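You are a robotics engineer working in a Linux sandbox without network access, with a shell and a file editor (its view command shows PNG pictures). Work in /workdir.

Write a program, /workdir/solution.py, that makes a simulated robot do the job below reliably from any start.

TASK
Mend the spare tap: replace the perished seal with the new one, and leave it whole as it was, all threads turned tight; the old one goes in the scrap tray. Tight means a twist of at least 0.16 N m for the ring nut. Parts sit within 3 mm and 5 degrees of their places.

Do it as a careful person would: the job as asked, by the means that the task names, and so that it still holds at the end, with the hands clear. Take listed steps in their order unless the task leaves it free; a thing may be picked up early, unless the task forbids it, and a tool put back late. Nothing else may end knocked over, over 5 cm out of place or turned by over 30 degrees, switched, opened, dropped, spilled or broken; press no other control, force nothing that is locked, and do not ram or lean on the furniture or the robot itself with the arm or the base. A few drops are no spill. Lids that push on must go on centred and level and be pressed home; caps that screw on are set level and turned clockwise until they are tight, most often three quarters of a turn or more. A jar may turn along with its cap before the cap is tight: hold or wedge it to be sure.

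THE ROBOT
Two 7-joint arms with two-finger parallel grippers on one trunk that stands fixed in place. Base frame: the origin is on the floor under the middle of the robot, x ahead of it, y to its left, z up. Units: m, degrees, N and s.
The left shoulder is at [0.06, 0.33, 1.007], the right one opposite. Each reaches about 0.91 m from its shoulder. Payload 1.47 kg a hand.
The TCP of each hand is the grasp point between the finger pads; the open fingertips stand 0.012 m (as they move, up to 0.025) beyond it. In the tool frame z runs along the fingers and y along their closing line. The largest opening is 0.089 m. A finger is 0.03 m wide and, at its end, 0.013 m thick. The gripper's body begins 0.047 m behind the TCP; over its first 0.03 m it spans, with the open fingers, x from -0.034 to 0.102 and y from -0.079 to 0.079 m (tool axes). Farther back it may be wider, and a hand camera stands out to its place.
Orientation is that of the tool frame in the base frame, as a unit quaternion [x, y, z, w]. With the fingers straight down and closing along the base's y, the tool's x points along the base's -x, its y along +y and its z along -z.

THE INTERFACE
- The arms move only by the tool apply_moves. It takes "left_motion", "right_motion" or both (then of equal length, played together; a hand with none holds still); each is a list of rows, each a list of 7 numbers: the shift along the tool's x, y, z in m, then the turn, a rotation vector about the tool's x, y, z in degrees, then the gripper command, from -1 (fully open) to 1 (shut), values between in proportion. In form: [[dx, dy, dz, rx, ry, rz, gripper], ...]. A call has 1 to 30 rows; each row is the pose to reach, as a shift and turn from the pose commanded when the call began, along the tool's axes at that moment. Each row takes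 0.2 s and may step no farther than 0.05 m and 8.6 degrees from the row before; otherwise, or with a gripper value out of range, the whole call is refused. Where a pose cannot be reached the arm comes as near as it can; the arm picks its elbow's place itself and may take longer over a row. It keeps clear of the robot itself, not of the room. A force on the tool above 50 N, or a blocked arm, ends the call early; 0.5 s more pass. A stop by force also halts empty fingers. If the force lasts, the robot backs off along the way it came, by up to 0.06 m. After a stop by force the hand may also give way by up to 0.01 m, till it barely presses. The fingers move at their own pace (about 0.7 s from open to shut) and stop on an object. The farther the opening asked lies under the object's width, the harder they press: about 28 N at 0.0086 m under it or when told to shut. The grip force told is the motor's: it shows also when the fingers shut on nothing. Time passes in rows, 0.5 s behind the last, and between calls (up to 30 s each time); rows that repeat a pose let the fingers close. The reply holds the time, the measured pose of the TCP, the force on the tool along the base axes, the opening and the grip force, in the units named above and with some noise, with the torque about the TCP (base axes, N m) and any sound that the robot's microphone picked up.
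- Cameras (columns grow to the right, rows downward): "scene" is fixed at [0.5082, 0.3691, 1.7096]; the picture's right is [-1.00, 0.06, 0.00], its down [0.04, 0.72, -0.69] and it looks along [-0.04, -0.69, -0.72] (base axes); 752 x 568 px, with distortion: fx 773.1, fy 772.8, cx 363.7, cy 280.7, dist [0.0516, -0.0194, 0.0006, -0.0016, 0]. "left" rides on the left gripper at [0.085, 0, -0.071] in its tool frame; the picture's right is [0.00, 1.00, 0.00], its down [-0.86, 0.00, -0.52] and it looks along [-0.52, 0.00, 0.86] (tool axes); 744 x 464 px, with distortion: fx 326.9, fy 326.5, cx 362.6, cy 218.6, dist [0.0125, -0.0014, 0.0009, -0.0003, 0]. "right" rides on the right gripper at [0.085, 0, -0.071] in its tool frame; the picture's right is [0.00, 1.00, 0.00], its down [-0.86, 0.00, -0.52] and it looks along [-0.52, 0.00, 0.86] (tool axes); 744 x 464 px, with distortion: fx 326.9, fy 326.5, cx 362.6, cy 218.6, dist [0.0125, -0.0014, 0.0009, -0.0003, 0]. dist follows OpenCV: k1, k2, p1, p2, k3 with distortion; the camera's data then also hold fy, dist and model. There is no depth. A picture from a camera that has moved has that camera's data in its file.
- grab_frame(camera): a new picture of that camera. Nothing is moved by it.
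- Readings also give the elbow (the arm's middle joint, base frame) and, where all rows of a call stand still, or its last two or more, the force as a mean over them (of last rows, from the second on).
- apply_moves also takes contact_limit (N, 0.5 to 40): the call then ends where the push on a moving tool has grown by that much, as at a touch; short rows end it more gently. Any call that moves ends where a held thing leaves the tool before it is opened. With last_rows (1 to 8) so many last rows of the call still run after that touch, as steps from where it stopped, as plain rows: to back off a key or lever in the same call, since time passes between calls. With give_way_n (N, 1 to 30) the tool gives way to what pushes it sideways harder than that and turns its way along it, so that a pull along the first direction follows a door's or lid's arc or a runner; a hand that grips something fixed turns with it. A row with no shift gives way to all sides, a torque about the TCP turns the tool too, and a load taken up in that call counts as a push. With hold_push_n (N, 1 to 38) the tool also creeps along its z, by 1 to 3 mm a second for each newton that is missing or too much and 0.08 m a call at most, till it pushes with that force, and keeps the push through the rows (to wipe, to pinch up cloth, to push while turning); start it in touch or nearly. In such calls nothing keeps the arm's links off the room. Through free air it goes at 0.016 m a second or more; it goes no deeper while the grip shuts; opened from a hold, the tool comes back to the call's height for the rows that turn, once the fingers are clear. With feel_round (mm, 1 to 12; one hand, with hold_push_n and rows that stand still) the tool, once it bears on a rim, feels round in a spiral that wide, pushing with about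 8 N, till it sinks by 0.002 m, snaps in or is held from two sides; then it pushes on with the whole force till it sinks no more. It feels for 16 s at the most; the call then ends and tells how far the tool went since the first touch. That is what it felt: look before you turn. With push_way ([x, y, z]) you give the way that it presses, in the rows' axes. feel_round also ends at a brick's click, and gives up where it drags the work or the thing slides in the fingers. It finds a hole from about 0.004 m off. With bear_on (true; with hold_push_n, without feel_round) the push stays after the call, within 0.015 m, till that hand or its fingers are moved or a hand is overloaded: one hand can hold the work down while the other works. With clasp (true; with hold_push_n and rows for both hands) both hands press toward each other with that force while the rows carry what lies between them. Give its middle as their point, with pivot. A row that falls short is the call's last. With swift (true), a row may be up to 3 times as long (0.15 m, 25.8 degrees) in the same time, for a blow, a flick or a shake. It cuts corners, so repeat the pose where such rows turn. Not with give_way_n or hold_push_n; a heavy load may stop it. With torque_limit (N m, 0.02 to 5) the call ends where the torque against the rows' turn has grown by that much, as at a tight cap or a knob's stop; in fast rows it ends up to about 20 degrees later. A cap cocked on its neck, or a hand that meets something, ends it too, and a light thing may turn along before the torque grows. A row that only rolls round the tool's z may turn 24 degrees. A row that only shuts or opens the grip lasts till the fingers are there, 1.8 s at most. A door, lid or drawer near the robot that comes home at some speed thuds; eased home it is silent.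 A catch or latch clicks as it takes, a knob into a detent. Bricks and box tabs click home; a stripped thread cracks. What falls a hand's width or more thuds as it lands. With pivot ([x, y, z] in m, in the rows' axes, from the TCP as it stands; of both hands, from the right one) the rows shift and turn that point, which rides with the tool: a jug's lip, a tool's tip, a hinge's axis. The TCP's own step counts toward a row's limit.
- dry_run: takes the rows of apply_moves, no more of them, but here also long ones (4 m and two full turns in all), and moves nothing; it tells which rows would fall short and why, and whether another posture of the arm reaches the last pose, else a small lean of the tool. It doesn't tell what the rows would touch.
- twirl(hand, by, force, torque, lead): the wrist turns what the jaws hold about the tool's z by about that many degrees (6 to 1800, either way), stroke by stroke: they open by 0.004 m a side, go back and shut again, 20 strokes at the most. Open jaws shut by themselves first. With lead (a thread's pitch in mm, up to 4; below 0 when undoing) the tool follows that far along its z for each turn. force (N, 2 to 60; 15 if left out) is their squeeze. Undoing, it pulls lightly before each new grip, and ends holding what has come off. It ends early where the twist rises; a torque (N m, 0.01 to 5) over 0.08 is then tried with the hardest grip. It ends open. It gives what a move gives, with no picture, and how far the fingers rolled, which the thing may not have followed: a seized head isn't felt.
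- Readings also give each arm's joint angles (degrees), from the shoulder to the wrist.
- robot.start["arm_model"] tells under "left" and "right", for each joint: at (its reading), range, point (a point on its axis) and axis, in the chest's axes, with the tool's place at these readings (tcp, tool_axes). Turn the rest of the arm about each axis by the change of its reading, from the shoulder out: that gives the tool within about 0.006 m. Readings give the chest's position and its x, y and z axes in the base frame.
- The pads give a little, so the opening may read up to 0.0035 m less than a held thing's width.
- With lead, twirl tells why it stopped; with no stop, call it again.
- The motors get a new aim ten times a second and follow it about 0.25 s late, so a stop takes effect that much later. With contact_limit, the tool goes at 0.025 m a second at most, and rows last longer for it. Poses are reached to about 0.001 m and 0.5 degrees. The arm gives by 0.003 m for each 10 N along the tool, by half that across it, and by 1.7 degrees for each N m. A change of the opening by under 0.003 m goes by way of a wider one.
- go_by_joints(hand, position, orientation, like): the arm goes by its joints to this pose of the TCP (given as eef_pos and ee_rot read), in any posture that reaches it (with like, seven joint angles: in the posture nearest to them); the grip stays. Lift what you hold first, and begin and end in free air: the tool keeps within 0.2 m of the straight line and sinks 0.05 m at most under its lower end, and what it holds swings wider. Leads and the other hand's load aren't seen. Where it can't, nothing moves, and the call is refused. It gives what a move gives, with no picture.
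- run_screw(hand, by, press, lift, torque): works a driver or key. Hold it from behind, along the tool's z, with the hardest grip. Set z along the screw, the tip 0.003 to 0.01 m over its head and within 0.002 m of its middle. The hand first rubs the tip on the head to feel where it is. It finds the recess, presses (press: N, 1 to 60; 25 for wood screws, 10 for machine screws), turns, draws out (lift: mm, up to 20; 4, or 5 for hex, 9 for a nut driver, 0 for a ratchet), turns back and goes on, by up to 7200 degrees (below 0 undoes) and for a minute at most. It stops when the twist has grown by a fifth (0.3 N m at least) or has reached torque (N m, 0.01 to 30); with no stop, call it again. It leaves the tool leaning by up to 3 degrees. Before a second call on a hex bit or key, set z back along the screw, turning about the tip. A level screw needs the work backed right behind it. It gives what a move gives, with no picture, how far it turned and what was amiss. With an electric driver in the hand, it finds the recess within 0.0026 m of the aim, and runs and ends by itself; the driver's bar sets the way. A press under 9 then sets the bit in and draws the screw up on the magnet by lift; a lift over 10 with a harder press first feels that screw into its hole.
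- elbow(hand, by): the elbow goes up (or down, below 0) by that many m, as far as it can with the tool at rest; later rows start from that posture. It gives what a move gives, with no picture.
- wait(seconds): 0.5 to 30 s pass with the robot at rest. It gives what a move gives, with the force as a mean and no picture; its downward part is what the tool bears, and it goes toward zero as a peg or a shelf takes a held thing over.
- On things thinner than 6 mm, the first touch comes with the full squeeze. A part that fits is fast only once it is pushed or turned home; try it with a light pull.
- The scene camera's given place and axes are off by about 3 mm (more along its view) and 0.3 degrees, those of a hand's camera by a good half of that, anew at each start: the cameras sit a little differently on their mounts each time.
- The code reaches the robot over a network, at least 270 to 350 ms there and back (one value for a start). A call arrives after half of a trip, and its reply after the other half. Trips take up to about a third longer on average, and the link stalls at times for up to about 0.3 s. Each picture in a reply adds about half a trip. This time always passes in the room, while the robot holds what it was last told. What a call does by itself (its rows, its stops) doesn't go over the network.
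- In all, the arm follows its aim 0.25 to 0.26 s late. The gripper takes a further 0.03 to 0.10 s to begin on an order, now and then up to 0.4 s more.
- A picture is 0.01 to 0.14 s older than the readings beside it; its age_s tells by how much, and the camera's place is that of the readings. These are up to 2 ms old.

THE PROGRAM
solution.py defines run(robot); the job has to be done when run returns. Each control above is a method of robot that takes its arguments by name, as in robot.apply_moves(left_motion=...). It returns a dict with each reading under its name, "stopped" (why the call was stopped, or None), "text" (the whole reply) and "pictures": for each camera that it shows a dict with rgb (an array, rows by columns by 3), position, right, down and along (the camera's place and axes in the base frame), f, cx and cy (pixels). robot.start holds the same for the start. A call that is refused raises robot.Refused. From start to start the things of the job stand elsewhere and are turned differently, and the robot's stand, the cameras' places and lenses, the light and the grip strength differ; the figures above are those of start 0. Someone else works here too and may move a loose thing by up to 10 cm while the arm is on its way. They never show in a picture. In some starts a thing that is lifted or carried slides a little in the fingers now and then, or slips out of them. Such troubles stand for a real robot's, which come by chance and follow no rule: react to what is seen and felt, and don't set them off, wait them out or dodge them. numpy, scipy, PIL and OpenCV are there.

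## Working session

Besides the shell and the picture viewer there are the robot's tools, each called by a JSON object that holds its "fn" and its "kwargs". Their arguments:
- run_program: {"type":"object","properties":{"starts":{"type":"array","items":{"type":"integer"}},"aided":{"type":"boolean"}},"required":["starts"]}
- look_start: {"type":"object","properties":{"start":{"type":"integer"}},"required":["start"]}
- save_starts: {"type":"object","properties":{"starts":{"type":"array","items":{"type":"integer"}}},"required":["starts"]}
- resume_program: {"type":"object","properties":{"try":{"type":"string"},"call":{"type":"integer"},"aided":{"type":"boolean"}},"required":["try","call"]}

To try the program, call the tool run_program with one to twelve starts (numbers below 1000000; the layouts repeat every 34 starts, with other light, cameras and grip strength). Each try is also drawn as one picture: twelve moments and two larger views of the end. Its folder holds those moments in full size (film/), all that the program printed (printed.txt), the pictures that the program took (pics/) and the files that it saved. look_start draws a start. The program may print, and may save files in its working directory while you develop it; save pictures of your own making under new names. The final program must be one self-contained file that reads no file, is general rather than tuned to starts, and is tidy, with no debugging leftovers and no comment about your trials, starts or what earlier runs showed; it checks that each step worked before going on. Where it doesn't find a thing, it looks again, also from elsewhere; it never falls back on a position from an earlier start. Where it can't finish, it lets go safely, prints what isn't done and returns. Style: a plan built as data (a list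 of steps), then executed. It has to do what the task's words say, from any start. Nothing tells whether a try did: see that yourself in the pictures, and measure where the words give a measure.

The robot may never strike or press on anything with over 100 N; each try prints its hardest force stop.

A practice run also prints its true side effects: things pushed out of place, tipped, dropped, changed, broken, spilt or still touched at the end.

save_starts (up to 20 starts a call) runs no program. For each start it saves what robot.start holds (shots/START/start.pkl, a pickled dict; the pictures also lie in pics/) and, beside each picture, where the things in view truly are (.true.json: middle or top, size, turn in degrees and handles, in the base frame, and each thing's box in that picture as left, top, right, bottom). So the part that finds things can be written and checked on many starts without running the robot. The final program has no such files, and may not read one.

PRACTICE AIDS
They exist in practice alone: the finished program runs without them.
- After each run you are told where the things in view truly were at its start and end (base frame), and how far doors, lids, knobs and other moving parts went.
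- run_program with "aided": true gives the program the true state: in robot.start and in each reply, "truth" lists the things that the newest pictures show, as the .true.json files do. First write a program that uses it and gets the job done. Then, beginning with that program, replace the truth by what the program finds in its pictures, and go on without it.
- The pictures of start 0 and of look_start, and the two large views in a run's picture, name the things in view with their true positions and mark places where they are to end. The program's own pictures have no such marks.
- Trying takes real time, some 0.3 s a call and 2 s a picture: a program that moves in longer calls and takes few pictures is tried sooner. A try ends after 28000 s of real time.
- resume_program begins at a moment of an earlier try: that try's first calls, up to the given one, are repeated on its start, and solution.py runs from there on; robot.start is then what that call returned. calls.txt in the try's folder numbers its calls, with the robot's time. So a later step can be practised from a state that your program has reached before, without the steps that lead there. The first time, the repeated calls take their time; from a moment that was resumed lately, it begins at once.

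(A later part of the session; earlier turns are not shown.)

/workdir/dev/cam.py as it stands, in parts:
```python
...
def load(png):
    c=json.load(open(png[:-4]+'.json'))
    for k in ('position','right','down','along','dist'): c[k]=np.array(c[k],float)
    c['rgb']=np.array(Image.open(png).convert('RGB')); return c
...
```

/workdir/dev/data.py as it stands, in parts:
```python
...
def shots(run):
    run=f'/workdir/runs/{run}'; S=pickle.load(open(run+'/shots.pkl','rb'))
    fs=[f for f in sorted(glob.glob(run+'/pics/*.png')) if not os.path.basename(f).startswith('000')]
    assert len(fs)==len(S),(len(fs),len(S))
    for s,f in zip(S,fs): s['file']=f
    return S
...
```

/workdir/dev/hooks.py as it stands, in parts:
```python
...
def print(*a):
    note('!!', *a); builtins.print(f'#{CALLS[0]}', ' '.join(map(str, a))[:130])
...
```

```bash
cd /workdir; cat src/e_bench.py; cat dev/hooks.py dev/faults.py dev/faultlist.py dev/lg.sh
```

```text
# ---------------------------------------------------------------- the bench

class Bench:
    """What is known of the things on the worktop, and how pictures put that right."""

    def __init__(self):
        self.parts, self.tap, self.tray = make_parts(), tap_body(), scrap_tray()
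        self.worktop = None

    @property
    def axis(self):
        """The point of the worktop under the tap's post."""
        return self.tap.pose[:3, 3]

    def things(self, *but):
        every = self.tap, self.tray, *self.parts.values()
        return [thing for thing in every if thing not in but and thing.pose is not None]

    def columns(self, *but):
        return np.concatenate([thing.columns(thing.pose) for thing in self.things(*but)])

    def seat(self, part):
        return upright(self.axis + UP * part.seat, part.yaw)

    def height(self, part):
        return part.pose[2, 3] - self.axis[2]

    def off_axis(self, thing):
        return np.inf if thing.pose is None else np.hypot(*(thing.pose[:3, 3] - self.axis)[:2])

    def on_post(self, part):
        return self.off_axis(part) < 0.025 and self.height(part) > 0.05

    def seated(self, part):
        """Whether the part lies level at its place; the nut may still be up on its thread."""
        slack = 0.0035 + THREAD_LENGTH * (part.name == "ring nut")
        return self.on_post(part) and tilt_of(part.pose) < 6 and self.height(part) < part.seat + slack

    def in_tray(self, part):
        offset = apply(np.linalg.inv(self.tray.pose), part.middle)
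        return (abs(offset[:2]) < np.subtract(TRAY_HALF, 0.02)).all() and offset[2] < 0.015

    def screens(self, view, thing):
        """Everything else that may hide a thing in a view, as (shape, pose)."""
        return [(each.shape, each.pose) for each in self.things(thing)] + [(finger_shape(view.opening), view.hand)]

    def settle(self, views, thing, where, spread, axes=np.eye(3), shape=None):
        """Fits a thing near a pose; spread is the doubt in mm and degrees."""
        spread = np.multiply(spread, [0.001] * 3 + [1] * 3)
        return fit(views, shape or thing.shape, where, spread, lambda view: self.screens(view, thing), axes)

    def accept(self, thing, sightings, least=0.6):
        """Believes the best sighting if it is convincing."""
        note_sighting(thing, max(sightings, key=lambda sighting: sighting.merit, default=None))
        convincing = [sighting for sighting in sightings if sighting.merit > least and sighting.edges > 0.55 * least]
        if convincing:
            thing.pose = max(convincing, key=lambda sighting: sighting.merit).pose
        return bool(convincing)

    # ------------------------------------------------------------ on the worktop

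    def on_worktop(self, views, thing, where):
        """A sighting near a pose on the worktop; the thing may also lean on something."""
        turns = 0 if thing.round and abs(where[2, 2]) > 0.9 else 3
        flat = self.settle(views, thing, where, [2.5, 2.5, 0.7, 0, 0, turns])
        if flat.edges > 0.5 or flat.merit < 0.35:
            return flat
        leaning = self.settle(views, thing, raised(flat.pose, 0.003), [3, 3, 3, 8, 8, turns])
        return leaning if leaning.edges > flat.edges + 0.12 and self.possible(thing, leaning.pose) else flat

    def possible(self, thing, where):
        """Whether a thing can lie there: neither in the air, nor in the worktop, nor beyond its edge."""
        lowest = apply(where, thing.shape.faces)[..., 2].min() - self.axis[2]
        within = self.worktop is None or self.worktop.read(self.worktop.margin, apply(where, thing.shape.middle)) > -0.03
        return within and -0.003 < lowest < 0.04

    def search(self, views, thing, starts, reach, step, count):
        """Whether the pictures show the thing within reach of one of these poses, leaving out all that is known."""
        def known(view):
            faces = np.concatenate([apply(where, shape.faces) for shape, where in self.screens(view, thing)])
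            return faces[faces[..., 2].max(1) > self.axis[2] + 0.007]

        likely = candidates([view.without(known(view)) for view in views], thing.shape, starts, reach, step)
        likely = (where for where in likely if self.possible(thing, where))
        return self.accept(thing, [self.on_worktop(views, thing, where) for where in islice(likely, count)])

    def seek(self, views, thing, centre, reach):
        """Whether the pictures show the thing, lying in any way, round that point of the worktop."""
        views = [view for view in views if view.shows(centre)]
        starts = [upright(centre, yaw) @ rest for rest in thing.rests
                  for yaw in ([0] if thing.round and abs(rest[2, 2]) > 0.9 else range(0, 360, 6))]
        return bool(views) and self.search(views, thing, starts, reach, 0.005, 8)

    def confirm(self, views, thing):
        """Whether the pictures show the thing where it is thought to be."""
        if self.on_post(thing):
            return self.accept(thing, [self.settle(views, thing, thing.pose, [0.7, 0.7, 1, 0, 0, 3 * (not thing.round)])])
        return thing.pose is not None and self.search(views, thing, [thing.pose], 0.008, 0.002, 1)

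    # ------------------------------------------------------------ on the post

    def along_post(self, views, part):
        """Whether the pictures show the part on the post, at its place or caught higher up."""
        yaw, turns = (0, 0) if part.round else (bearing(part.pose[:3, 0]), 3)
        home = self.settle(views, part, upright(self.axis + UP * part.seat, yaw), [0.7, 0.7, 1, 0, 0, turns])
        starts = [upright(self.axis + UP * height, yaw) @ pose(axes=turn(heading(way) * tilt))
                  for height in np.arange(part.seat + 0.003, SPINDLE_TOP + 0.004, 0.004)
                  for tilt, way in ((0, 0), *product([15], range(0, 360, 60)))]
        caught = [self.settle(views, part, where, [1.5, 1.5, 2, 5, 5, turns])
                  for where in islice(candidates(views, part.shape, starts, 0.005), 4)]
        caught = [each for each in caught if each.merit > home.merit + 0.12 and each.pose[2, 3] > home.pose[2, 3] + 0.003]
        return self.accept(part, [home, *caught])

    def sight_heading(self, views, part):
        """Whether the pictures show which way the seated spout or handle points."""
        starts = [self.seat(part) @ upright(0, yaw) for yaw in range(0, 360, 5)]
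        where = next(candidates(views, part.shape, starts, 0))
        return self.accept(part, [self.settle(views, part, where, [0.7, 0.7, 0.7, 0, 0, 2])])

    def sight_post(self, view, held):
        """Moves the tap, with what is on it, to where this picture shows the top of its post."""
        top = UP * POST_TOP
        sighting = self.settle([view], self.tap, self.tap.pose, [1, 1, 0, 0.3, 0.3, 0])
        shift = (apply(sighting.pose, top) - apply(self.tap.pose, top)) * [1, 1, 0]
        note_post(self, shift, sighting)
        if sighting.edges > 0.25 and np.linalg.norm(shift) < 0.004:
            for thing in self.tap, *filter(self.on_post, self.things(self.tap, held)):
                thing.pose = pose(shift) @ thing.pose

    def in_fingers(self, view, part, gripped):
        """Whether the picture shows the held part, which may have slid or tipped from where it was gripped."""
        def settle(*spread):
            return self.settle([view], part, gripped, spread, view.hand[:3, :3], part.close_up)

        turns = 2 * (not part.round)
        steady = settle(1.5, 0.7, 1, 0, 0, turns)
        sizes = [2.5] if steady.edges > 0.5 else [2.5, 5, 8]
        slid = [settle(size, 0.7, size, size / 2, 2 * size, turns * size / 2) for size in sizes]
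        slid = [each for each in slid if each.edges > steady.edges + 0.03
                and np.linalg.norm(six_of(np.linalg.inv(steady.pose) @ each.pose) * ([1200] * 3 + [1] * 3)) > 4.2]
        return self.accept(part, [steady, *slid], least=0.53)

    def take_stock(self, views, stand):
        """Finds the tap with the parts on it and the things beside it, and maps the worktop."""
        parts = self.parts
        self.tap.pose = upright(stand)
        for name, spread in ("tap", 5), ("shroud", 1.5):
            thing = parts.get(name, self.tap)
            sighting = self.settle(views, thing, self.seat(thing), [spread, spread, 0, 0, 0, 0])
            self.tap.pose = raised(sighting.pose, -thing.seat)
        for part in parts.values():
            if part.round and part.name != "new seal":
                part.pose = self.seat(part)
        for part in parts["handle"], parts["spout"]:
            if not self.sight_heading(views, part):
                raise Setback(f"the tap's {part.name} is not to be seen")
            part.yaw = bearing(part.pose[:3, 0])
            part.pose = self.seat(part)
        self.tap.pose = upright(self.axis, parts["spout"].yaw)
        points = grid(self.axis + UP * 0.008, 0.4, 0.004)
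        for thing in self.tray, parts["new seal"]:
            shades = np.sort([view.sample(view.tints[thing.shape.colours[0]], points) for view in views], 0)
            peak = points.reshape(-1, 3)[blur(shades[-3], 5).argmax()]
            self.seek(views, thing, peak - UP * 0.008, 0.03)
        self.worktop = Worktop(views, self.axis)


# ---- dev hooks
import pickle, time, builtins
np.set_printoptions(precision=4, suppress=True, linewidth=220)
TRUE = {'handle': 'tap handle', 'shroud': 'tap shroud', 'ring nut': 'ring nut', 'slip ring': 'slip ring', 'spout': 'swivel spout', 'old seal': 'perished seal', 'new seal': 'new seal', 'scrap tray': 'scrap tray'}
OFF = {'handle': [.034, 0, .0165], 'spout': [.0635, 0, .033], 'scrap tray': [0, 0, .011]}
THINGS, SHOTS, CALLS, JOB, AXIS = {}, [], [0], [None], []
def note(*a):
    with open('log.txt', 'a') as f: builtins.print(*a, file=f)
def print(*a):
    note('!!', *a); builtins.print(f'#{CALLS[0]}', ' '.join(map(str, a))[:130])
def true_err(thing, P):
    t = THINGS.get(TRUE.get(thing.name))
    if not t: return None, None
    return (apply(P, np.array(OFF.get(thing.name, [0, 0, thing.bulk[0][3] / 2]))) - t['centre']) * 1000, t.get('tilt')
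def note_sighting(thing, s):
    if s is None: return note('   sight', thing.name, None)
    e, tilt = true_err(thing, s.pose)
    note('   sight', thing.name, s.pose[:3, 3], f't{tilt_of(s.pose):.0f} y{bearing(s.pose[:3, 0]):.1f}', np.round([s.edges, s.colour, s.visible, s.merit], 2), *([] if e is None else ['err', e.round(1), f'T{tilt}']))
def note_post(b, shift, s):
    e = (b.axis + shift)[:2] - AXIS if AXIS else np.zeros(2)
    note('   post', (shift[:2] * 1000).round(1), np.round([s.edges, s.colour, s.visible], 2), 'err', (e * 1000).round(1))
def note_hold(job, view):
    slide = six_of(job.hold @ np.linalg.inv(job.first_hold)); d = (job.hold - job.first_hold)[:3, 3] * 1000
    note('   hold', job.held.name, d.round(1), slide[3:].round(1), job.makeshift)
def note_aim(job, hand):
    note('   aim', ((job.arm.measured - hand)[:3, 3] * 1000).round(1))
class Proxy:
    def __init__(s, robot): s._r = robot; s.start = robot.start; s.Refused = robot.Refused
    def __getattr__(s, name):
        def call(**kw):
            r = getattr(s._r, name)(**kw); CALLS[0] += 1; j = JOB[0]
            if name == 'grab_frame':
                THINGS.clear(); THINGS.update({t['name']: t for t in r.get('truth', [])})
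                if not AXIS and 'perished seal' in THINGS: AXIS[:] = THINGS['perished seal']['centre'][:2]
                h = kw['camera']
                SHOTS.append(dict(hand=pose(r[h + '_eef_pos'], Rotation.from_quat(r[h + '_ee_rot']).as_matrix()) if h + '_eef_pos' in r else None, call=CALLS[0], camera=kw['camera'], truth=dict(THINGS), mount=j.arm.mount, nominal=j.arm.camera, op=j.arm.opening, held=j.held and j.held.name, hold=j.hold,
                                  poses={t.name: t.pose for t in j.bench.things()}, yaws={n: p.yaw for n, p in j.bench.parts.items()}))
                pickle.dump(SHOTS, open('shots.pkl', 'wb')); note(CALLS[0], 'pic', len(SHOTS) - 1)
            elif name != 'dry_run':
                h = kw.get('hand') or ('left' if 'left_motion' in kw else 'right'); rows = kw.get(h + '_motion', [])
                M = pose(r[h + '_eef_pos'], Rotation.from_quat(r[h + '_ee_rot']).as_matrix()); sw, yaw = swing_and_yaw(M)
                extra = [l[:70] for l in r['text'].split('\n') if not l.startswith(('left_', 'right_', 'chest', 'clock', 'left joints', 'right joints', 'stops so far'))]
                note(CALLS[0], f"[{r['clock']:.0f}]", len(rows), ''.join(k[0] for k in kw if not k.endswith('motion')), M[:3, 3], f'y{yaw:.0f} l{np.linalg.norm(sw):.0f}', 'F', np.round(r.get(h + '_mean force', r[h + '_force']), 1), 'T', r[h + '_torque'][2], 'op', r[h + '_opening'], 'q', np.round(r[h + '_joint angles']).astype(int), *extra)
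            return r
        return call
_init = Job.__init__
def _dev_init(self, robot): _init(self, robot); JOB[0] = self
Job.__init__ = _dev_init
_run = run
def run(robot):
    try: _run(Proxy(robot))
    except SystemExit: print('exit')
    except Exception as e:
        import traceback; note(traceback.format_exc()); print('CRASH', repr(e)[:150])


# ---- dev: induced troubles
import os
try: START = int(os.getcwd().rsplit('start', 1)[1].split('/')[0])
except Exception: START = -1
AIM = {139: {'handle': 2}, 142: {'shroud': 2}}
DROP = {}
exec(open('/workdir/dev/faultlist.py').read())
_line_up = Handler.line_up
def _bad_line_up(self, part, height):
    hand = _line_up(self, part, height)
    if len(self.failures) < AIM.get(START, {}).get(part.name, 0):
        hand = pose([0.0021, -0.0021, 0]) @ hand; note('INDUCED aim'); self.arm.move(self.over(hand))
    return hand
Handler.line_up = _bad_line_up
_travel, SEEN = Scout.travel, {}
def _bad_travel(self, target):
    if self.held:
        n = SEEN[self.held.name] = SEEN.get(self.held.name, 0) + 1
        share = DROP.get(START, {}).get((self.held.name, n))
        if share is not None:
            path = [self.arm.aim, *self.arm.between(self.arm.aim, target, 0.01)]; mid = path[int(share * (len(path) - 1))]
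            _travel(self, raised(mid, max(0, self.over(mid)[2, 3] - mid[2, 3])))
            note('INDUCED drop'); self.arm.set_opening(self.width + 0.012); self.arm.set_opening(0)
            raise Setback('the held thing left the tool (induced)')
    _travel(self, target)
Scout.travel = _bad_travel
_dice = np.random.default_rng(START)
_count = {}
def drill(job, part):
    job.fetch(part)
    if not job.wary:
        n = _count[part.name] = _count.get(part.name, 0) + 1
        hand = job.choose_spot(part, job.hold, part.rests[0]); low = raised(hand, 0.17)
        if n % 2:
            for _ in range(300):
                axes = turn(UP * _dice.random() * 360) @ hand[:3, :3] @ turn([_dice.choice([-58, 58]), 0, 0] if part.name != 'shroud' else [0, 60, 0])
                low = pose(hand[:3, 3], axes); pts = apply(low, np.r_[hand_points(job.width), apply(job.hold, part.shape.spots)])
                low = raised(low, 0.92 - pts[:, 2].min())
                if job.usable(low) and job.strain(low) < 0.01 and job.clearance(low, job.width, part) > 0.012: break
            else: low = raised(hand, 0.17)
        job.travel(job.over(low)); job.arm.move(low); note('INDUCED drop'); job.arm.set_opening(job.width + 0.025); job.arm.move(job.arm.aim @ pose(UP * -0.04)); job.arm.set_opening(0)
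        raise Setback('induced drop')
    job.put_aside(part)
for _after, _name, _n in DRILL.get(START, []):
    _k = [w for w, *_ in PLAN].index(_after) + 1
    if _name is None: del PLAN[_k:-1]
    else: PLAN[_k:_k] = [('drill ' + _name, drill, _name)] * _n
AIM = {}; DROP = {}
DRILL = {149: [('take the shroud off', None, 0), ('take the handle off', 'handle', 3), ('take the shroud off', 'shroud', 2)]}
#!/bin/bash
# lg.sh run from to [width] [filter]
awk -v a=$2 -v b=$3 '/^[0-9]+ /{n=$1} n>=a && n<=b' /workdir/runs/$1/log.txt | sed -E 's/ q \[[^]]*\]//; s/\([a-z]+ hand\): //; s/the force on the tool chang.*/F/; s/stopped in row/stop/; s/ T -?[0-9.]+ op/ op/; s/ +/ /g; s/\[ /[/g; s/ \]/]/g; s/^([0-9]+) \[[0-9]+\]/\1/; s/hardest press.*//' | awk '/^[0-9]+ pic/{printf "%s p%s", $1, $3; f=1; next} {if (f && $0 !~ /^ /) printf "\n"; f=0; print}' | grep -E "${5:-.}" | cut -c1-${4:-135}
```

```bash
cd /workdir; wc runs/022_start150/*.txt; cat runs/022_start150/printed.txt; grep -n "STEP\|aim\|hold\|touches" runs/022_start150/log.txt | cut -c1-200 | sed -n 1,140p
```

```text
  466  1864 11015 runs/022_start150/calls.txt
  667 13910 62945 runs/022_start150/log.txt
   10   121   619 runs/022_start150/printed.txt
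 1143 15895 74579 total
#158 Setback (fit the new seal): the new seal catches on the post
#174 Setback (fit the new seal): the new seal catches on the post
#190 Setback (fit the new seal): the new seal catches on the post
#220 Setback (fit the new seal): the new seal catches on the post
#243 Setback (fit the new seal): the new seal is not down on its seat
#252 Setback (fit the new seal): the fingers missed the new seal
#265 Setback (fit the new seal): the new seal catches on the post
#295 Setback (put the spout back): the spout catches on the post
#315 Setback (put the spout back): the spout catches on the post
#466 The tap is mended.
1:STEP look the bench over 0
21:STEP take the handle off 0
31:   hold handle [-1.   0.1  0.3] [-0.   0.   0.3] False
40:STEP take the shroud off 0
50:   hold shroud [-0.2  0.2  0.5] [-0. -0. -0.] False
58:STEP undo the ring nut 0
112:   hold ring nut [-0.3  0.5  1. ] [0. 0. 0.] False
121:STEP take the slip ring off 0
132:   hold slip ring [ 0.6  0.3 -0.6] [ 0.  0. -0.] False
140:STEP take the spout off 0
151:   hold spout [-0.8  0.3  1.5] [-0.   0.  -0.2] False
159:STEP put the old seal in the scrap tray 0
171:   hold old seal [-0.4  0.5  1.1] [-0. -0. -0.] False
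182:STEP fit the new seal 0
193:   hold new seal [-0.4  0.2 -0.1] [ 0. -0.  0.] False
197:   hold new seal [-0.7  0.2  0.2] [0. 0. 0.] False
200:   aim [ 0.6  0.  68.7]
203:   aim [ 0.2  0.4 22.1]
205:STEP fit the new seal 1
209:   hold new seal [-1.9  0.2  0.7] [-0.1 -4.1  0. ] False
214:   hold new seal [-2.1  0.3  0.8] [ 0.  -4.5 -0. ] False
217:   aim [-1.3  0.2 69.2]
221:   touches [ 1.3806 -5.3454]
225:   touches [ 4.1276 -3.1409]
230:   aim [ 0.1  0.  12.8]
232:STEP fit the new seal 2
237:   hold new seal [-2.1  0.3  0.9] [-0.  -4.5 -0. ] False
242:   hold new seal [-1.8  0.1  0.8] [ 0.1 -4.7 -0. ] False
245:   aim [-0.7 -0.5 68.7]
249:   touches [ 1.6544 -5.2832]
253:   touches [ 2.8911 -4.206 ]
257:   aim [ 0.1  0.2 13.7]
259:STEP fit the new seal 3
263:   hold new seal [-2.   0.3  1. ] [-0.7 -4.9  0. ] True
282:   hold new seal [-0.2  0.2 -0.5] [-0. -0. -0.] False
287:   hold new seal [ 0.5  0.5 -0.9] [-0.  0.  0.] False
290:   aim [ 0.1  1.  68.8]
294:   touches [ 7.3169 -5.5854]
298:   touches [ 4.0197 -9.6797]
302:   aim [-0.3 -0.5 19. ]
304:STEP fit the new seal 4
308:   hold new seal [-0.8  0.3 -5.1] [-0.  0.  0.] False
313:   hold new seal [-1.4  0.3 -4.4] [ 0. -0. -0.] False
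316:   aim [-1.3  0.9 70.7]
320:   touches [ 1.3952 -5.7503]
324:   touches [ 3.6305 -3.9484]
328:   aim [-0.6 -0.4  1.3]
340:STEP fit the new seal 5
353:STEP fit the new seal 6
370:STEP fit the new seal 7
374:   hold new seal [-0.5  0.6  4. ] [-7.9  6.3 -0. ] False
379:   hold new seal [-0.5  0.5  4.6] [-5.6  5.8 -0. ] False
382:   aim [-0.7  0.3 67.8]
386:   touches [ 2.222  -5.0113]
390:   touches [ 5.3285 -2.2871]
393:   aim [ 0.7 -0.9 -3.8]
398:STEP put the spout back 0
409:   hold spout [-0.3  0.7  0.1] [ 0.   0.  -0.4] False
413:   hold spout [-0.3  0.7  0.2] [-0.   0.   0.1] False
416:   aim [  0.4  -1.7 106.3]
419:   aim [-0.3 -0.4 28.9]
421:STEP put the spout back 1
425:   hold spout [-0.3  0.5  0.2] [-0.   0.  -0.1] False
429:   hold spout [-0.3  0.4  0.1] [-0.   0.  -0.1] False
432:   aim [ -0.1   0.9 106.5]
436:   touches [ 2.8691 -4.6192]
440:   touches [ 4.4651 -3.1325]
450:   aim [ 0.9 -0.4 10.3]
452:STEP put the spout back 2
456:   hold spout [-0.3  0.5  0.2] [ 0.  -0.  -0.1] False
460:   hold spout [-0.3  0.5  0. ] [ 0.  -0.  -0.1] False
463:   aim [  0.7  -1.7 108. ]
467:   touches [ 3.089  -4.4095]
471:   touches [ 3.2584 -4.0401]
475:   aim [-0.9 -0.2 -0.7]
480:STEP put the slip ring back 0
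494:   hold slip ring [-0.4  0.3  0.6] [-0.  0. -0.] False
498:   hold slip ring [-0.4  0.3  0.5] [ 0. -0. -0.] False
501:   aim [ 1.7 -0.8 64.6]
503:   aim [ 0.6  0.3 -0.2]
508:STEP put the ring nut back 0
519:   hold ring nut [-0.4  0.3 -0.2] [0. 0. 0.] False
523:   hold ring nut [-0.8  0.2  0.4] [-0. -0. -0.] False
526:   aim [-1.   1.3 47. ]
528:   aim [-1.2 -0.2 -1.6]
533:STEP turn the ring nut tight 0
588:STEP see that the spout points as before 0
596:STEP put the shroud back 0
607:   hold shroud [0.2 0.3 0.5] [0. 0. 0.] False
611:   hold shroud [0.1 0.3 0.7] [ 0. -0.  0.] False
614:   aim [-0.1 -0.8 55.1]
616:   aim [-1.1  0.2 -0.2]
623:STEP put the handle back 0
634:   hold handle [ 1.   0.2 -0.2] [ 0.  -0.  -0.4] False
639:   hold handle [0.2 0.3 0.5] [ 0.  -0.  -0.8] False
642:   aim [-1.7 -0.9 22.2]
644:   aim [ 0.8  0.  -0.5]
651:STEP see that the handle points as before 0
659:STEP see that the old seal is still in the tray 0
665:STEP take the hand away 0
```

```bash
cd /workdir; dev/lg.sh 022_start150 150 245 150
```

```text
150 14 c [0.5509 -0.127 0.9259] y30 l0 F [0.3 0.1 -0.1] op 0.0662
151 1 [0.5509 -0.127 0.9261] y30 l0 F [-0.1 -0.1 0.1] op 0.0481
152 8 [0.5505 -0.128 1.0071] y30 l0 F [0. 0. -0.1] op 0.0481
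153 p26 sight new seal [0.5495 -0.1288 0.9827] t0 y-0.0 [0.67 0.99 1. 1.06] err [0.5 0.2 0.7] T1
 hold new seal [-0.4 0.2 -0.1] [0. -0. 0.] False
154 18 [0.5039 -0.263 1.1004] y15 l0 F [-0.2 -0.2 -0.3] op 0.0481
155 p27 sight new seal [0.5025 -0.2636 1.0757] t0 y-15.0 [0.63 1. 1. 1.03] err [-0.5 -0.6 0.7] T1
 hold new seal [-0.7 0.2 0.2] [0. 0. 0.] False
 post [1.5 -0.6] [0.51 0.86 0.99] err [0.3 -0.3]
156 5 [0.4924 -0.2097 1.1017] y15 l0 F [-0.1 0.6 -0.] op 0.0481
 aim [0.6 0. 68.7]
157 21 c [0.4918 -0.2094 1.0552] y15 l0 F [0.3 0.1 -0.3] op 0.0481 stop 13 F
158 9 c [0.492 -0.2093 1.0551] y15 l0 F [0.8 -0.2 -0.9] op 0.0481 stop 2 F
 aim [0.2 0.4 22.1]
!! Setback (fit the new seal): the new seal catches on the post
STEP fit the new seal 1
159 14 c [0.4921 -0.2097 1.1009] y15 l0 F [0.1 0.1 0.2] op 0.0475
160 p28 sight new seal [0.4895 -0.2105 1.0757] t4 y-15.0 [0.63 1. 1. 1.03] err [-1.2 -0.4 -0.3] T3
 hold new seal [-1.9 0.2 0.7] [-0.1 -4.1 0.] False
161 3 [0.4923 -0.2085 1.1031] y15 l0 F [0.2 -0.2 0.3] op 0.0475
162 15 [0.4385 -0.2258 1.1043] y-75 l4 F [-0.1 -0. -0.1] op 0.0475
163 p29 sight new seal [0.438 -0.2248 1.0788] t0 y-105.1 [0.68 1. 1. 1.08] err [-1. 1.2 -0.2] T2
 hold new seal [-2.1 0.3 0.8] [0. -4.5 -0.] False
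 post [-1.2 -0.6] [0.51 0.88 0.95] err [-0.8 -0.9]
164 5 [0.4883 -0.2116 1.103] y-75 l5 F [0.3 0.3 0.4] op 0.0475
 aim [-1.3 0.2 69.2]
165 12 c [0.4899 -0.2116 1.0635] y-75 l5 F [-0.3 0.1 -0.3] op 0.0475
166 7 c [0.4903 -0.213 1.0634] y-75 l5 F [-1.8 1.2 0.1] op 0.0475 stop 3 F
167 8 c [0.4882 -0.2066 1.0633] y-75 l5 F [-0.2 0.2 0.4] op 0.0475 stop 6 F
 touches [1.3806 -5.3454]
168 3 [0.4893 -0.2087 1.0624] y-75 l5 F [-0.1 0. -0.2] op 0.0475
169 7 c [0.4933 -0.2085 1.0631] y-75 l5 F [-0.3 0.6 -0.3] op 0.0475 stop 4 F
170 9 c [0.4865 -0.2112 1.0623] y-75 l5 F [0.5 -0.1 -0.6] op 0.0475 stop 6 F
 touches [4.1276 -3.1409]
171 3 [0.4888 -0.2097 1.0629] y-75 l5 F [0.2 -0.2 -0.1] op 0.0475
172 11 c [0.4893 -0.2095 1.0489] y-75 l5 F [0.6 -0.9 -0.3] op 0.0475 stop 6 F
173 7 c [0.4895 -0.2095 1.0466] y-75 l5 F [-0.3 0.2 0.2] op 0.0475 stop 2 F
174 7 c [0.4895 -0.2094 1.0466] y-75 l5 F [1.1 -1. -0.9] op 0.0475 stop 2 F
 aim [0.1 0. 12.8]
!! Setback (fit the new seal): the new seal catches on the post
STEP fit the new seal 2
175 16 c [0.4892 -0.2097 1.0489] y-75 l5 F [1.2 -0.4 -0.1] op 0.047 stop 3 F
176 16 c [0.49 -0.2093 1.1043] y-75 l5 F [-0.2 -0.1 -0.] op 0.047
177 p30 sight new seal [0.4896 -0.2084 1.0788] t0 y-105.1 [0.67 1. 1. 1.07] err [-0.4 1.6 -0.2] T2
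 hold new seal [-2.1 0.3 0.9] [-0. -4.5 -0.] False
178 21 [0.4423 -0.2233 1.1042] y83 l4 F [0. 0.5 -1.] op 0.047
179 6 [0.436 -0.2249 1.1037] y105 l5 F [0.1 0.3 -0.] op 0.047
180 p31 sight new seal [0.4362 -0.2255 1.0783] t0 y75.1 [0.68 0.99 1. 1.08] err [0.2 -0.5 0.3] T2
 hold new seal [-1.8 0.1 0.8] [0.1 -4.7 -0.] False
 post [0.7 1.3] [0.53 0.95 0.98] err [-0.2 0.4]
181 5 [0.4889 -0.2096 1.1024] y105 l5 F [-0.1 -0.2 0.] op 0.047
 aim [-0.7 -0.5 68.7]
182 12 c [0.4892 -0.2077 1.0638] y105 l5 F [-0.2 0.1 -0.1] op 0.047
183 7 c [0.4884 -0.2071 1.0639] y105 l5 F [0.8 -1.5 0.3] op 0.047 stop 3 F
184 8 c [0.4902 -0.2138 1.0626] y105 l5 F [0.2 0.1 -0.8] op 0.047 stop 6 F
 touches [1.6544 -5.2832]
185 3 [0.4893 -0.2108 1.0626] y105 l5 F [-0.2 0.4 0.1] op 0.047
186 7 c [0.4868 -0.211 1.0629] y105 l5 F [1.4 0.4 -0.2] op 0.047 stop 4 F
187 8 c [0.4938 -0.2097 1.0642] y105 l5 F [-1.1 0.4 -0.1] op 0.047 stop 6 F
 touches [2.8911 -4.206]
188 3 [0.4907 -0.2104 1.0642] y105 l5 F [0.4 -0. -0.3] op 0.047
189 11 c [0.4903 -0.2106 1.0479] y105 l5 F [-0.6 0.7 0.1] op 0.047 stop 6 F
190 7 c [0.4906 -0.2102 1.0474] y105 l5 F [-0.2 1.1 -1.1] op 0.047 stop 2 F
 aim [0.1 0.2 13.7]
!! Setback (fit the new seal): the new seal catches on the post
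STEP fit the new seal 3
191 16 c [0.4904 -0.2105 1.1017] y105 l5 F [-0.3 -0.2 0.1] op 0.047
192 p32 sight new seal [0.4908 -0.2113 1.0761] t1 y74.9 [0.66 1. 1. 1.06] err [0.7 -1.3 -0.9] T2
 hold new seal [-2. 0.3 1.] [-0.7 -4.9 0.] True
193 23 [0.5644 -0.0862 1.0018] y-21 l5 F [-0.2 0.2 -0.3] op 0.047
194 3 [0.5658 -0.089 0.9455] y-21 l5 F [0. 0.7 0.6] op 0.047
195 9 c [0.5673 -0.0897 0.9256] y-21 l5 F [-0.8 0.4 0.5] op 0.047 stop 7 F
196 1 [0.567 -0.0895 0.9259] y-21 l5 F [0.2 0.2 0.1] op 0.0624
197 5 [0.5655 -0.0896 0.9617] y-21 l5 F [0.1 0. 0.3] op 0.0624
198 5 [0.5643 -0.09 1.0051] y-21 l5 F [0.1 0. 0.8] op 0.0624
199 p33 sight new seal [0.5672 -0.0892 0.9005] t0 y-51.0 [0.74 1. 1. 1.14] err [0.1 -0.2 0.5] T0
200 4 [0.5672 -0.0895 1.0028] y-21 l0 F [0.1 -0.4 0.1] op 0.0664
201 p34 sight new seal [0.5676 -0.0893 0.9009] t0 y-51.0 [0.76 0.99 1. 1.16] err [0.6 -0.4 0.9] T0
202 4 [0.5672 -0.0895 1.0028] y-21 l0 F [-0. 0.1 -0.2] op 0.0664
203 2 [0.568 -0.09 0.9718] y-21 l0 F [-0.2 0.4 -0.3] op 0.0664
204 14 c [0.5676 -0.09 0.925] y-21 l0 F [0.2 0.2 0.] op 0.0664
205 1 [0.5676 -0.09 0.9251] y-21 l0 F [-0. -0.2 -0.2] op 0.0472
206 8 [0.5676 -0.0913 1.004] y-21 l0 F [-0. 0.1 -0.1] op 0.0472
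207 p35 sight new seal [0.5672 -0.0913 0.9803] t0 y-51.0 [0.67 0.99 1. 1.07] err [0.2 -0.3 1.3] T0
 hold new seal [-0.2 0.2 -0.5] [-0. -0. -0.] False
208 25 [0.5038 -0.2292 1.0995] y141 l0 F [0.3 0.5 0.6] op 0.0472
209 8 [0.4888 -0.2629 1.0998] y180 l0 F [-0.2 -0.1 -0.3] op 0.0472
210 p36 sight new seal [0.4886 -0.2625 1.0765] t0 y149.7 [0.61 0.99 0.98 1.01] err [-0.4 0.5 1.5] T0
 hold new seal [0.5 0.5 -0.9] [-0. 0. 0.] False
 post [-0.9 -0.8] [0.51 0.94 0.99] err [-1. -0.4]
211 5 [0.4893 -0.2099 1.1004] y180 l0 F [0.2 0. -0.] op 0.0472
 aim [0.1 1. 68.8]
212 12 c [0.4888 -0.2113 1.0623] y-180 l0 F [0.2 -0.2 -0.1] op 0.047
213 7 c [0.4817 -0.2116 1.0629] y-180 l0 F [0.1 0.2 0.3] op 0.047 stop 6 F
214 11 c [0.4946 -0.2111 1.0626] y-180 l0 F [-1.3 0.4 1.6] op 0.047 stop 9 F
 touches [7.3169 -5.5854]
215 3 [0.4891 -0.2116 1.0617] y-180 l0 F [-0. -0.4 -0.5] op 0.047
216 7 c [0.4876 -0.2153 1.0625] y-180 l0 F [-0.1 0.5 1.1] op 0.047 stop 4 F
217 9 c [0.4877 -0.2016 1.0636] y-180 l0 F [-1.2 -1.6 0.9] op 0.047 stop 9 F
 touches [4.0197 -9.6797]
218 3 [0.4878 -0.2086 1.0625] y-180 l0 F [-0. 0.3 -0.2] op 0.047
219 11 c [0.4879 -0.2091 1.0506] y-180 l0 F [1. 0.1 0.1] op 0.047 stop 5 F
220 8 c [0.4879 -0.209 1.0506] y-180 l0 F [0.4 -0.3 0.6] op 0.047 stop 2 F
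 aim [-0.3 -0.5 19.]
!! Setback (fit the new seal): the new seal catches on the post
STEP fit the new seal 4
221 15 c [0.487 -0.2083 1.1008] y-180 l0 F [-0. 0.2 0.4] op 0.047
222 p37 sight new seal [0.4881 -0.2079 1.0817] t0 y150.3 [0.45 0.99 0.98 0.84] err [0.1 0.1 -0.3] T1
 hold new seal [-0.8 0.3 -5.1] [-0. 0. 0.] False
223 20 [0.4632 -0.196 1.1] y22 l0 F [0.4 1.2 -0.2] op 0.047
224 21 [0.4406 -0.1841 1.0998] y-120 l0 F [-0. 0.1 -0.2] op 0.047
225 p38 sight new seal [0.4412 -0.1825 1.08] t0 y-149.7 [0.5 0.97 0.98 0.88] err [0.2 0.5 -1.] T0
 hold new seal [-1.4 0.3 -4.4] [0. -0. -0.] False
 post [-0.5 -0.3] [0.51 0.92 0.99] err [-1.6 -0.7]
226 5 [0.4865 -0.2114 1.0988] y-120 l0 F [0.4 -0.5 -0.2] op 0.047
 aim [-1.3 0.9 70.7]
227 13 c [0.4892 -0.2125 1.0577] y-120 l0 F [0.1 0. 0.2] op 0.047
228 7 c [0.488 -0.2138 1.0583] y-120 l0 F [0.3 0.6 0.2] op 0.047 stop 3 F
229 8 c [0.4919 -0.2078 1.058] y-120 l0 F [0.8 0. 0.] op 0.047 stop 7 F
 touches [1.3952 -5.7503]
230 3 [0.4909 -0.2099 1.058] y-120 l0 F [-0.2 0.2 -0.1] op 0.047
231 7 c [0.493 -0.2124 1.0585] y-120 l0 F [-0.1 1.2 0.3] op 0.047 stop 4 F
232 9 c [0.4865 -0.2085 1.058] y-120 l0 F [0.2 -0.9 -1.] op 0.047 stop 6 F
 touches [3.6305 -3.9484]
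233 3 [0.4889 -0.2098 1.0571] y-120 l0 F [0.2 0.1 -0.1] op 0.047
234 11 c [0.4891 -0.2109 1.0432] y-120 l0 F [0.7 0. 0.1] op 0.047 stop 6 F
235 7 c [0.4889 -0.2104 1.0294] y-120 l0 F [1.4 -0.3 -0.4] op 0.047 stop 5 F
 aim [-0.6 -0.4 1.3]
236 1 [0.4879 -0.2099 1.03] y-120 l0 F [0.2 -0.3 0.] op 0.062
237 6 [0.4894 -0.211 1.1011] y-120 l0 F [-0.3 0. -0.] op 0.062
238 p39 sight new seal [0.489 -0.2111 0.9606] t0 y0.0 [0.55 0.19 0.67 0.48] err [-1. -1.1 -46.4] T9
239 21 [0.4826 -0.2209 1.1012] y44 l0 F [0.5 0.1 -1.] op 0.062
240 5 [0.481 -0.2233 1.1397] y60 l0 F [-0.2 -0.3 0.1] op 0.062
241 p40
242 15 [0.4767 -0.2035 1.139] y-30 l0 F [0.3 0.3 0.] op 0.062
243 p41 sight new seal [0.4897 -0.2103 1.0093] t9 y-1.0 [0.68 0.89 0.65 1.03] err [-0.1 0.3 2.3] T9
!! Setback (fit the new seal): the new seal is not down on its seat
STEP fit the new seal 5
244 1 [0.4766 -0.2036 1.139] y-30 l0 F [0.1 0. -0.1] op 0.062
245 3 [0.4766 -0.2036 1.139] y-30 l0 F [0.3 0. 0.1] op 0.062
```

```bash
cd /workdir; dev/lg.sh 022_start150 285 345 150; ls runs/022_start150 runs/022_start150/pics | head -40
```

```text
285 4 [0.6259 -0.2232 1.0079] y-89 l7 F [0.1 -0.3 -0.1] op 0.0387
286 1 [0.6259 -0.2239 0.985] y-89 l7 F [0.2 -0.5 -0.7] op 0.0387
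287 14 c [0.626 -0.2221 0.9386] y-89 l7 F [0.2 0. -0.1] op 0.0387
288 1 [0.626 -0.222 0.9389] y-89 l7 F [-0.1 -0. 0.2] op 0.0212
289 8 [0.6264 -0.2244 1.0162] y-89 l7 F [-0.5 -0. -2.] op 0.0212
290 p50 sight spout [0.6269 -0.2856 0.9807] t7 y91.3 [0.52 0.9 0.91 0.88] err [-0.5 0.4 0.8] T7
 hold spout [-0.3 0.7 0.1] [0. 0. -0.4] False
291 20 [0.436 -0.1549 1.1191] y-90 l0 F [-0. 0. -2.3] op 0.0207
292 p51 sight spout [0.4358 -0.2113 1.0762] t0 y90.1 [0.54 0.92 0.91 0.9] err [-0.2 1.2 0.3] T0
 hold spout [-0.3 0.7 0.2] [-0. 0. 0.1] False
 post [-1. 1.5] [0.54 0.87 0.6] err [-0.9 0.4]
293 5 [0.4893 -0.1548 1.1184] y-90 l0 F [0.2 0. -2.5] op 0.0207
 aim [0.4 -1.7 106.3]
294 30 c [0.4889 -0.1533 1.0415] y-89 l0 F [-0.2 -0.2 -2.5] op 0.0207 stop 21 F
295 11 c [0.4886 -0.1535 1.041] y-89 l0 F [1. 0.5 -2.] op 0.0207 stop 2 F
 aim [-0.3 -0.4 28.9]
!! Setback (put the spout back): the spout catches on the post
STEP put the spout back 1
296 22 c [0.4879 -0.1523 1.1199] y-89 l0 F [-0.2 -0. -2.3] op 0.0207
297 p52 sight spout [0.4881 -0.2086 1.077] t0 y90.4 [0.55 0.9 0.91 0.91] err [-0.4 0.8 1.1] T0
 hold spout [-0.3 0.5 0.2] [-0. 0. -0.1] False
298 7 [0.4341 -0.153 1.1198] y-89 l0 F [-0.1 -0. -2.5] op 0.0207
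299 p53 sight spout [0.4344 -0.2093 1.0769] t0 y90.4 [0.55 0.92 0.91 0.92] err [-0.1 0.1 1.1] T0
 hold spout [-0.3 0.4 0.1] [-0. 0. -0.1] False
 post [0.1 -0.3] [0.57 0.91 0.61] err [-0.8 0.1]
300 5 [0.4889 -0.1525 1.1185] y-89 l0 F [0.5 -0.1 -2.1] op 0.0207
 aim [-0.1 0.9 106.5]
301 12 c [0.4888 -0.1542 1.0817] y-89 l0 F [-0.1 0.3 -2.5] op 0.0207
302 7 c [0.4885 -0.1566 1.0815] y-89 l0 F [0.3 0.7 -2.3] op 0.0207 stop 4 F
303 8 c [0.4896 -0.1491 1.0812] y-90 l0 F [0.2 -0.3 -2.3] op 0.0207 stop 6 F
 touches [2.8691 -4.6192]
304 3 [0.4887 -0.1524 1.0814] y-89 l0 F [-0. 0.2 -2.4] op 0.0207
305 7 c [0.4933 -0.1533 1.0823] y-90 l0 F [-2. 0.4 -3.] op 0.0207 stop 4 F
306 9 c [0.4857 -0.1531 1.0813] y-89 l0 F [0.4 -0.3 -3.4] op 0.0207 stop 5 F
 touches [4.4651 -3.1325]
307 3 [0.4893 -0.1535 1.0808] y-89 l0 F [0. 0.2 -2.2] op 0.0207
308 21 c [0.4902 -0.1531 1.0657] y-90 l0 F [-1. 0.9 -2.5] op 0.0207 stop 6 F
309 17 c [0.4904 -0.1527 1.053] y-90 l0 F [-1.1 -0.6 -1.8] op 0.0207 stop 5 F
310 14 c [0.4905 -0.1532 1.0386] y-90 l0 F [-2.9 0.9 -1.3] op 0.0207 stop 6 F
311 10 c [0.4907 -0.1533 1.0343] y-90 l0 F [-0.2 0.2 -1.9] op 0.0207 stop 3 F
312 9 c [0.4905 -0.1533 1.0324] y-90 l0 F [-2.6 0.3 -3.4] op 0.0207 stop 2 F
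313 9 c [0.49 -0.1533 1.0258] y-89 l0 F [-1.7 0.8 -1.4] op 0.0207 stop 4 F
314 7 c [0.4902 -0.1533 1.023] y-89 l0 F [-1.7 1.1 -2.8] op 0.0207 stop 3 F
315 6 c [0.4903 -0.1534 1.0223] y-89 l0 F [-2.7 -0.1 -1.5] op 0.0207 stop 2 F
 aim [0.9 -0.4 10.3]
!! Setback (put the spout back): the spout catches on the post
STEP put the spout back 2
316 27 c [0.4902 -0.1522 1.1203] y-89 l0 F [0. 0.2 -2.3] op 0.0207
317 p54 sight spout [0.4903 -0.2088 1.0777] t0 y90.5 [0.55 0.92 0.91 0.91] err [-0.2 0.8 0.5] T1
 hold spout [-0.3 0.5 0.2] [0. -0. -0.1] False
318 7 [0.4337 -0.1529 1.1195] y-89 l0 F [-0.4 0.2 -2.5] op 0.0207
319 p55 sight spout [0.4341 -0.2094 1.077] t0 y90.4 [0.55 0.92 0.91 0.92] err [-0.5 0.1 0.9] T0
 hold spout [-0.3 0.5 0.] [0. -0. -0.1] False
 post [0.3 -0.2] [0.55 0.92 0.61] err [-0.5 -0.]
320 5 [0.4899 -0.1553 1.1199] y-89 l0 F [0.3 0. -2.] op 0.0207
 aim [0.7 -1.7 108.]
321 12 c [0.4905 -0.1539 1.0825] y-89 l0 F [-0. 0.1 -2.] op 0.0207
322 7 c [0.4898 -0.1568 1.0815] y-89 l0 F [-0.2 -0.1 -1.9] op 0.0207 stop 4 F
323 9 c [0.4899 -0.1493 1.0809] y-89 l0 F [-0.7 -0.7 -1.6] op 0.0207 stop 6 F
 touches [3.089 -4.4095]
324 3 [0.4895 -0.1536 1.0814] y-89 l0 F [0.1 -0.1 -2.3] op 0.0207
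325 7 c [0.4929 -0.1529 1.0816] y-89 l0 F [-0.5 -0.8 -2.1] op 0.0207 stop 5 F
326 9 c [0.4856 -0.1528 1.0826] y-89 l0 F [-0.1 0. -2.6] op 0.0207 stop 7 F
 touches [3.2584 -4.0401]
327 3 [0.4888 -0.1521 1.0829] y-89 l0 F [0.3 0.4 -2.2] op 0.0207
328 21 c [0.4883 -0.1534 1.0253] y-89 l0 F [0.5 0.2 -3.2] op 0.0207 stop 16 F
329 7 c [0.4882 -0.153 1.0112] y-89 l0 F [0.2 -0.6 -3.1] op 0.0207 stop 6 F
 aim [-0.9 -0.2 -0.7]
330 1 [0.4883 -0.153 1.0114] y-89 l0 F [-0.1 0. -0.7] op 0.0344
331 7 [0.4872 -0.1546 1.1017] y-89 l0 F [0.1 -0.1 0.4] op 0.0344
332 p56 sight spout [0.4892 -0.2091 0.9688] t0 y92.1 [0.54 0.91 0.8 0.9] err [-2.2 0.3 1.8] T1
STEP put the slip ring back 0
333 0 hpol [0.488 -0.1532 1.1024] y-89 l0 F [-0.2 -0.6 -0.6] op 0.0344
334 0 hpol [0.4887 -0.1537 1.1022] y-89 l0 F [0.4 0.5 0.7] op 0.0344
335 18 [0.4887 -0.5549 1.0051] y-30 l0 F [0.2 -0.3 0.1] op 0.0665
336 p57 sight slip ring [0.4906 -0.5549 0.9016] t0 y-90.0 [0.83 0.6 1. 1.07] err [0.6 0.1 1.6] T0
337 0 hpol [0.4898 -0.5547 1.0038] y-30 l0 F [0.3 -0.5 -0.1] op 0.0665
338 4 [0.4906 -0.5552 1.0017] y-30 l0 F [0.2 -0.1 0.2] op 0.0665
339 2 [0.4901 -0.5553 0.9702] y-30 l0 F [0.3 -0.5 -0.1] op 0.0665
340 14 c [0.4908 -0.5556 0.9253] y-30 l0 F [-0. 0.3 0.1] op 0.0665
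341 1 [0.4908 -0.5556 0.9254] y-30 l0 F [0.2 0. 0.] op 0.0476
342 8 [0.4903 -0.5539 1.0016] y-30 l0 F [-0.1 -0. 0.6] op 0.0476
343 p58 sight slip ring [0.4894 -0.5537 0.9773] t0 y-90.0 [0.56 0.73 1. 0.85] err [-0.6 -0.7 1.3] T0
 hold slip ring [-0.4 0.3 0.6] [-0. 0. -0.] False
344 26 [0.4515 -0.2502 1.1027] y-45 l0 F [-0.3 0.2 -0.2] op 0.0476
345 p59 sight slip ring [0.4507 -0.2498 1.0784] t0 y-105.0 [0.68 0.87 1. 1.03] err [-0.3 -0.8 1.4] T0
 hold slip ring [-0.4 0.3 0.5] [0. -0. -0.] False
 post [0.1 -1.] [0.51 0.87 0.88] err [-0.4 -1.]
runs/022_start150:
calls.txt
film
film.png
log.txt
pics
printed.txt
shots.pkl
solution.py

runs/022_start150/pics:
000_left.json
000_left.png
000_right.json
000_right.png
000_scene.json
000_scene.png
006_right.json
006_right.png
008_right.json
008_right.png
011_right.json
011_right.png
014_right.json
014_right.png
018_right.json
018_right.png
021_right.json
021_right.png
024_right.json
024_right.png
030_right.json
030_right.png
039_right.json
039_right.png
042_right.json
042_right.png
049_right.json
049_right.png
057_right.json
```

```bash
cd /workdir; grep -E "^(157|158|172|173|174|294|295|308|310|312) " runs/022_start150/log.txt | cut -c1-330; sed -n '157,158p' runs/022_start150/calls.txt; grep -l "give_way" -r dev src runs/*/solution.py | head
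```

```text
157 [417] 21 c [ 0.4918 -0.2094  1.0552] y15 l0 F [ 0.3  0.1 -0.3] T -0.01 op 0.0481 q [-12  -7  26 109   3  77  -2] stopped in row 13 (right hand): the force on the tool changed by as mu
158 [419] 9 c [ 0.492  -0.2093  1.0551] y15 l0 F [ 0.8 -0.2 -0.9] T 0.0 op 0.0481 q [-12  -7  26 109   3  77  -2] stopped in row 2 (right hand): the force on the tool changed by as muc
172 [447] 11 c [ 0.4893 -0.2095  1.0489] y-75 l5 F [ 0.6 -0.9 -0.3] T 0.0 op 0.0475 q [-19  -8  34 111   0  76  90] stopped in row 6 (right hand): the force on the tool changed by as muc
173 [449] 7 c [ 0.4895 -0.2095  1.0466] y-75 l5 F [-0.3  0.2  0.2] T -0.03 op 0.0475 q [-19  -8  34 111   0  76  90] stopped in row 2 (right hand): the force on the tool changed by as muc
174 [450] 7 c [ 0.4895 -0.2094  1.0466] y-75 l5 F [ 1.1 -1.  -0.9] T -0.07 op 0.0475 q [-19  -8  34 111   0  75  90] stopped in row 2 (right hand): the force on the tool changed by as muc
294 [714] 30 c [ 0.4889 -0.1533  1.0415] y-89 l0 F [-0.2 -0.2 -2.5] T 0.0 op 0.0207 q [-10  -4  32 108   2  75 110] stopped in row 21 (right hand): the force on the tool changed by as mu
295 [715] 11 c [ 0.4886 -0.1535  1.041 ] y-89 l0 F [ 1.   0.5 -2. ] T 0.07 op 0.0207 q [-10  -4  32 109   2  74 110] stopped in row 2 (right hand): the force on the tool changed by as muc
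308 [742] 21 c [ 0.4902 -0.1531  1.0657] y-90 l0 F [-1.   0.9 -2.5] T -0.08 op 0.0207 q [ -9  -3  31 104   2  79 110] stopped in row 6 (right hand): the force on the tool changed by as muc
310 [745] 14 c [ 0.4905 -0.1532  1.0386] y-90 l0 F [-2.9  0.9 -1.3] T -0.17 op 0.0207 q [ -9  -3  31 108   1  75 111] stopped in row 6 (right hand): the force on the tool changed by as muc
312 [748] 9 c [ 0.4905 -0.1533  1.0324] y-90 l0 F [-2.6  0.3 -3.4] T -0.21 op 0.0207 q [ -9  -3  30 109   2  74 111] stopped in row 2 (right hand): the force on the tool changed by as muc
157 417.4 s apply_moves
158 418.6 s apply_moves
```

```bash
cd /workdir; ls -t dev | head -40; python3 - <<'E'
import pickle,numpy as np
S=pickle.load(open('runs/022_start150/shots.pkl','rb'))
for s in S:
    if s['call'] in (155,292): 
        print(s['call'], s['hand'].round(4), s['hold'].round(4)); print({k:v['centre'] for k,v in s['truth'].items()}); print(s['poses']['tap'][:3,3])
for s in S[:3]:
    print({k:v['centre'] for k,v in s['truth'].items()})
E
```

```text
lg.sh
faultlist.py
faults.py
mock.py
ed.py
hooks.py
maps
fall.py
thold.py
vz.py
off.py
probe.py
tseek.py
tcol.py
tfp.py
acc2.py
shp.py
acc.py
params.json
calshape.py
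data.py
t4.py
kin.py
stubs.py
t3.py
t2.py
s1.py
t1.py
m1.py
a1.py
cam.py
e5.py
e4.py
lib0.py
e3.py
e2.py
mont.py
e1.pyTraceback (most recent call last):
  File "<stdin>", line 5, in <module>
AttributeError: 'NoneType' object has no attribute 'round'
```

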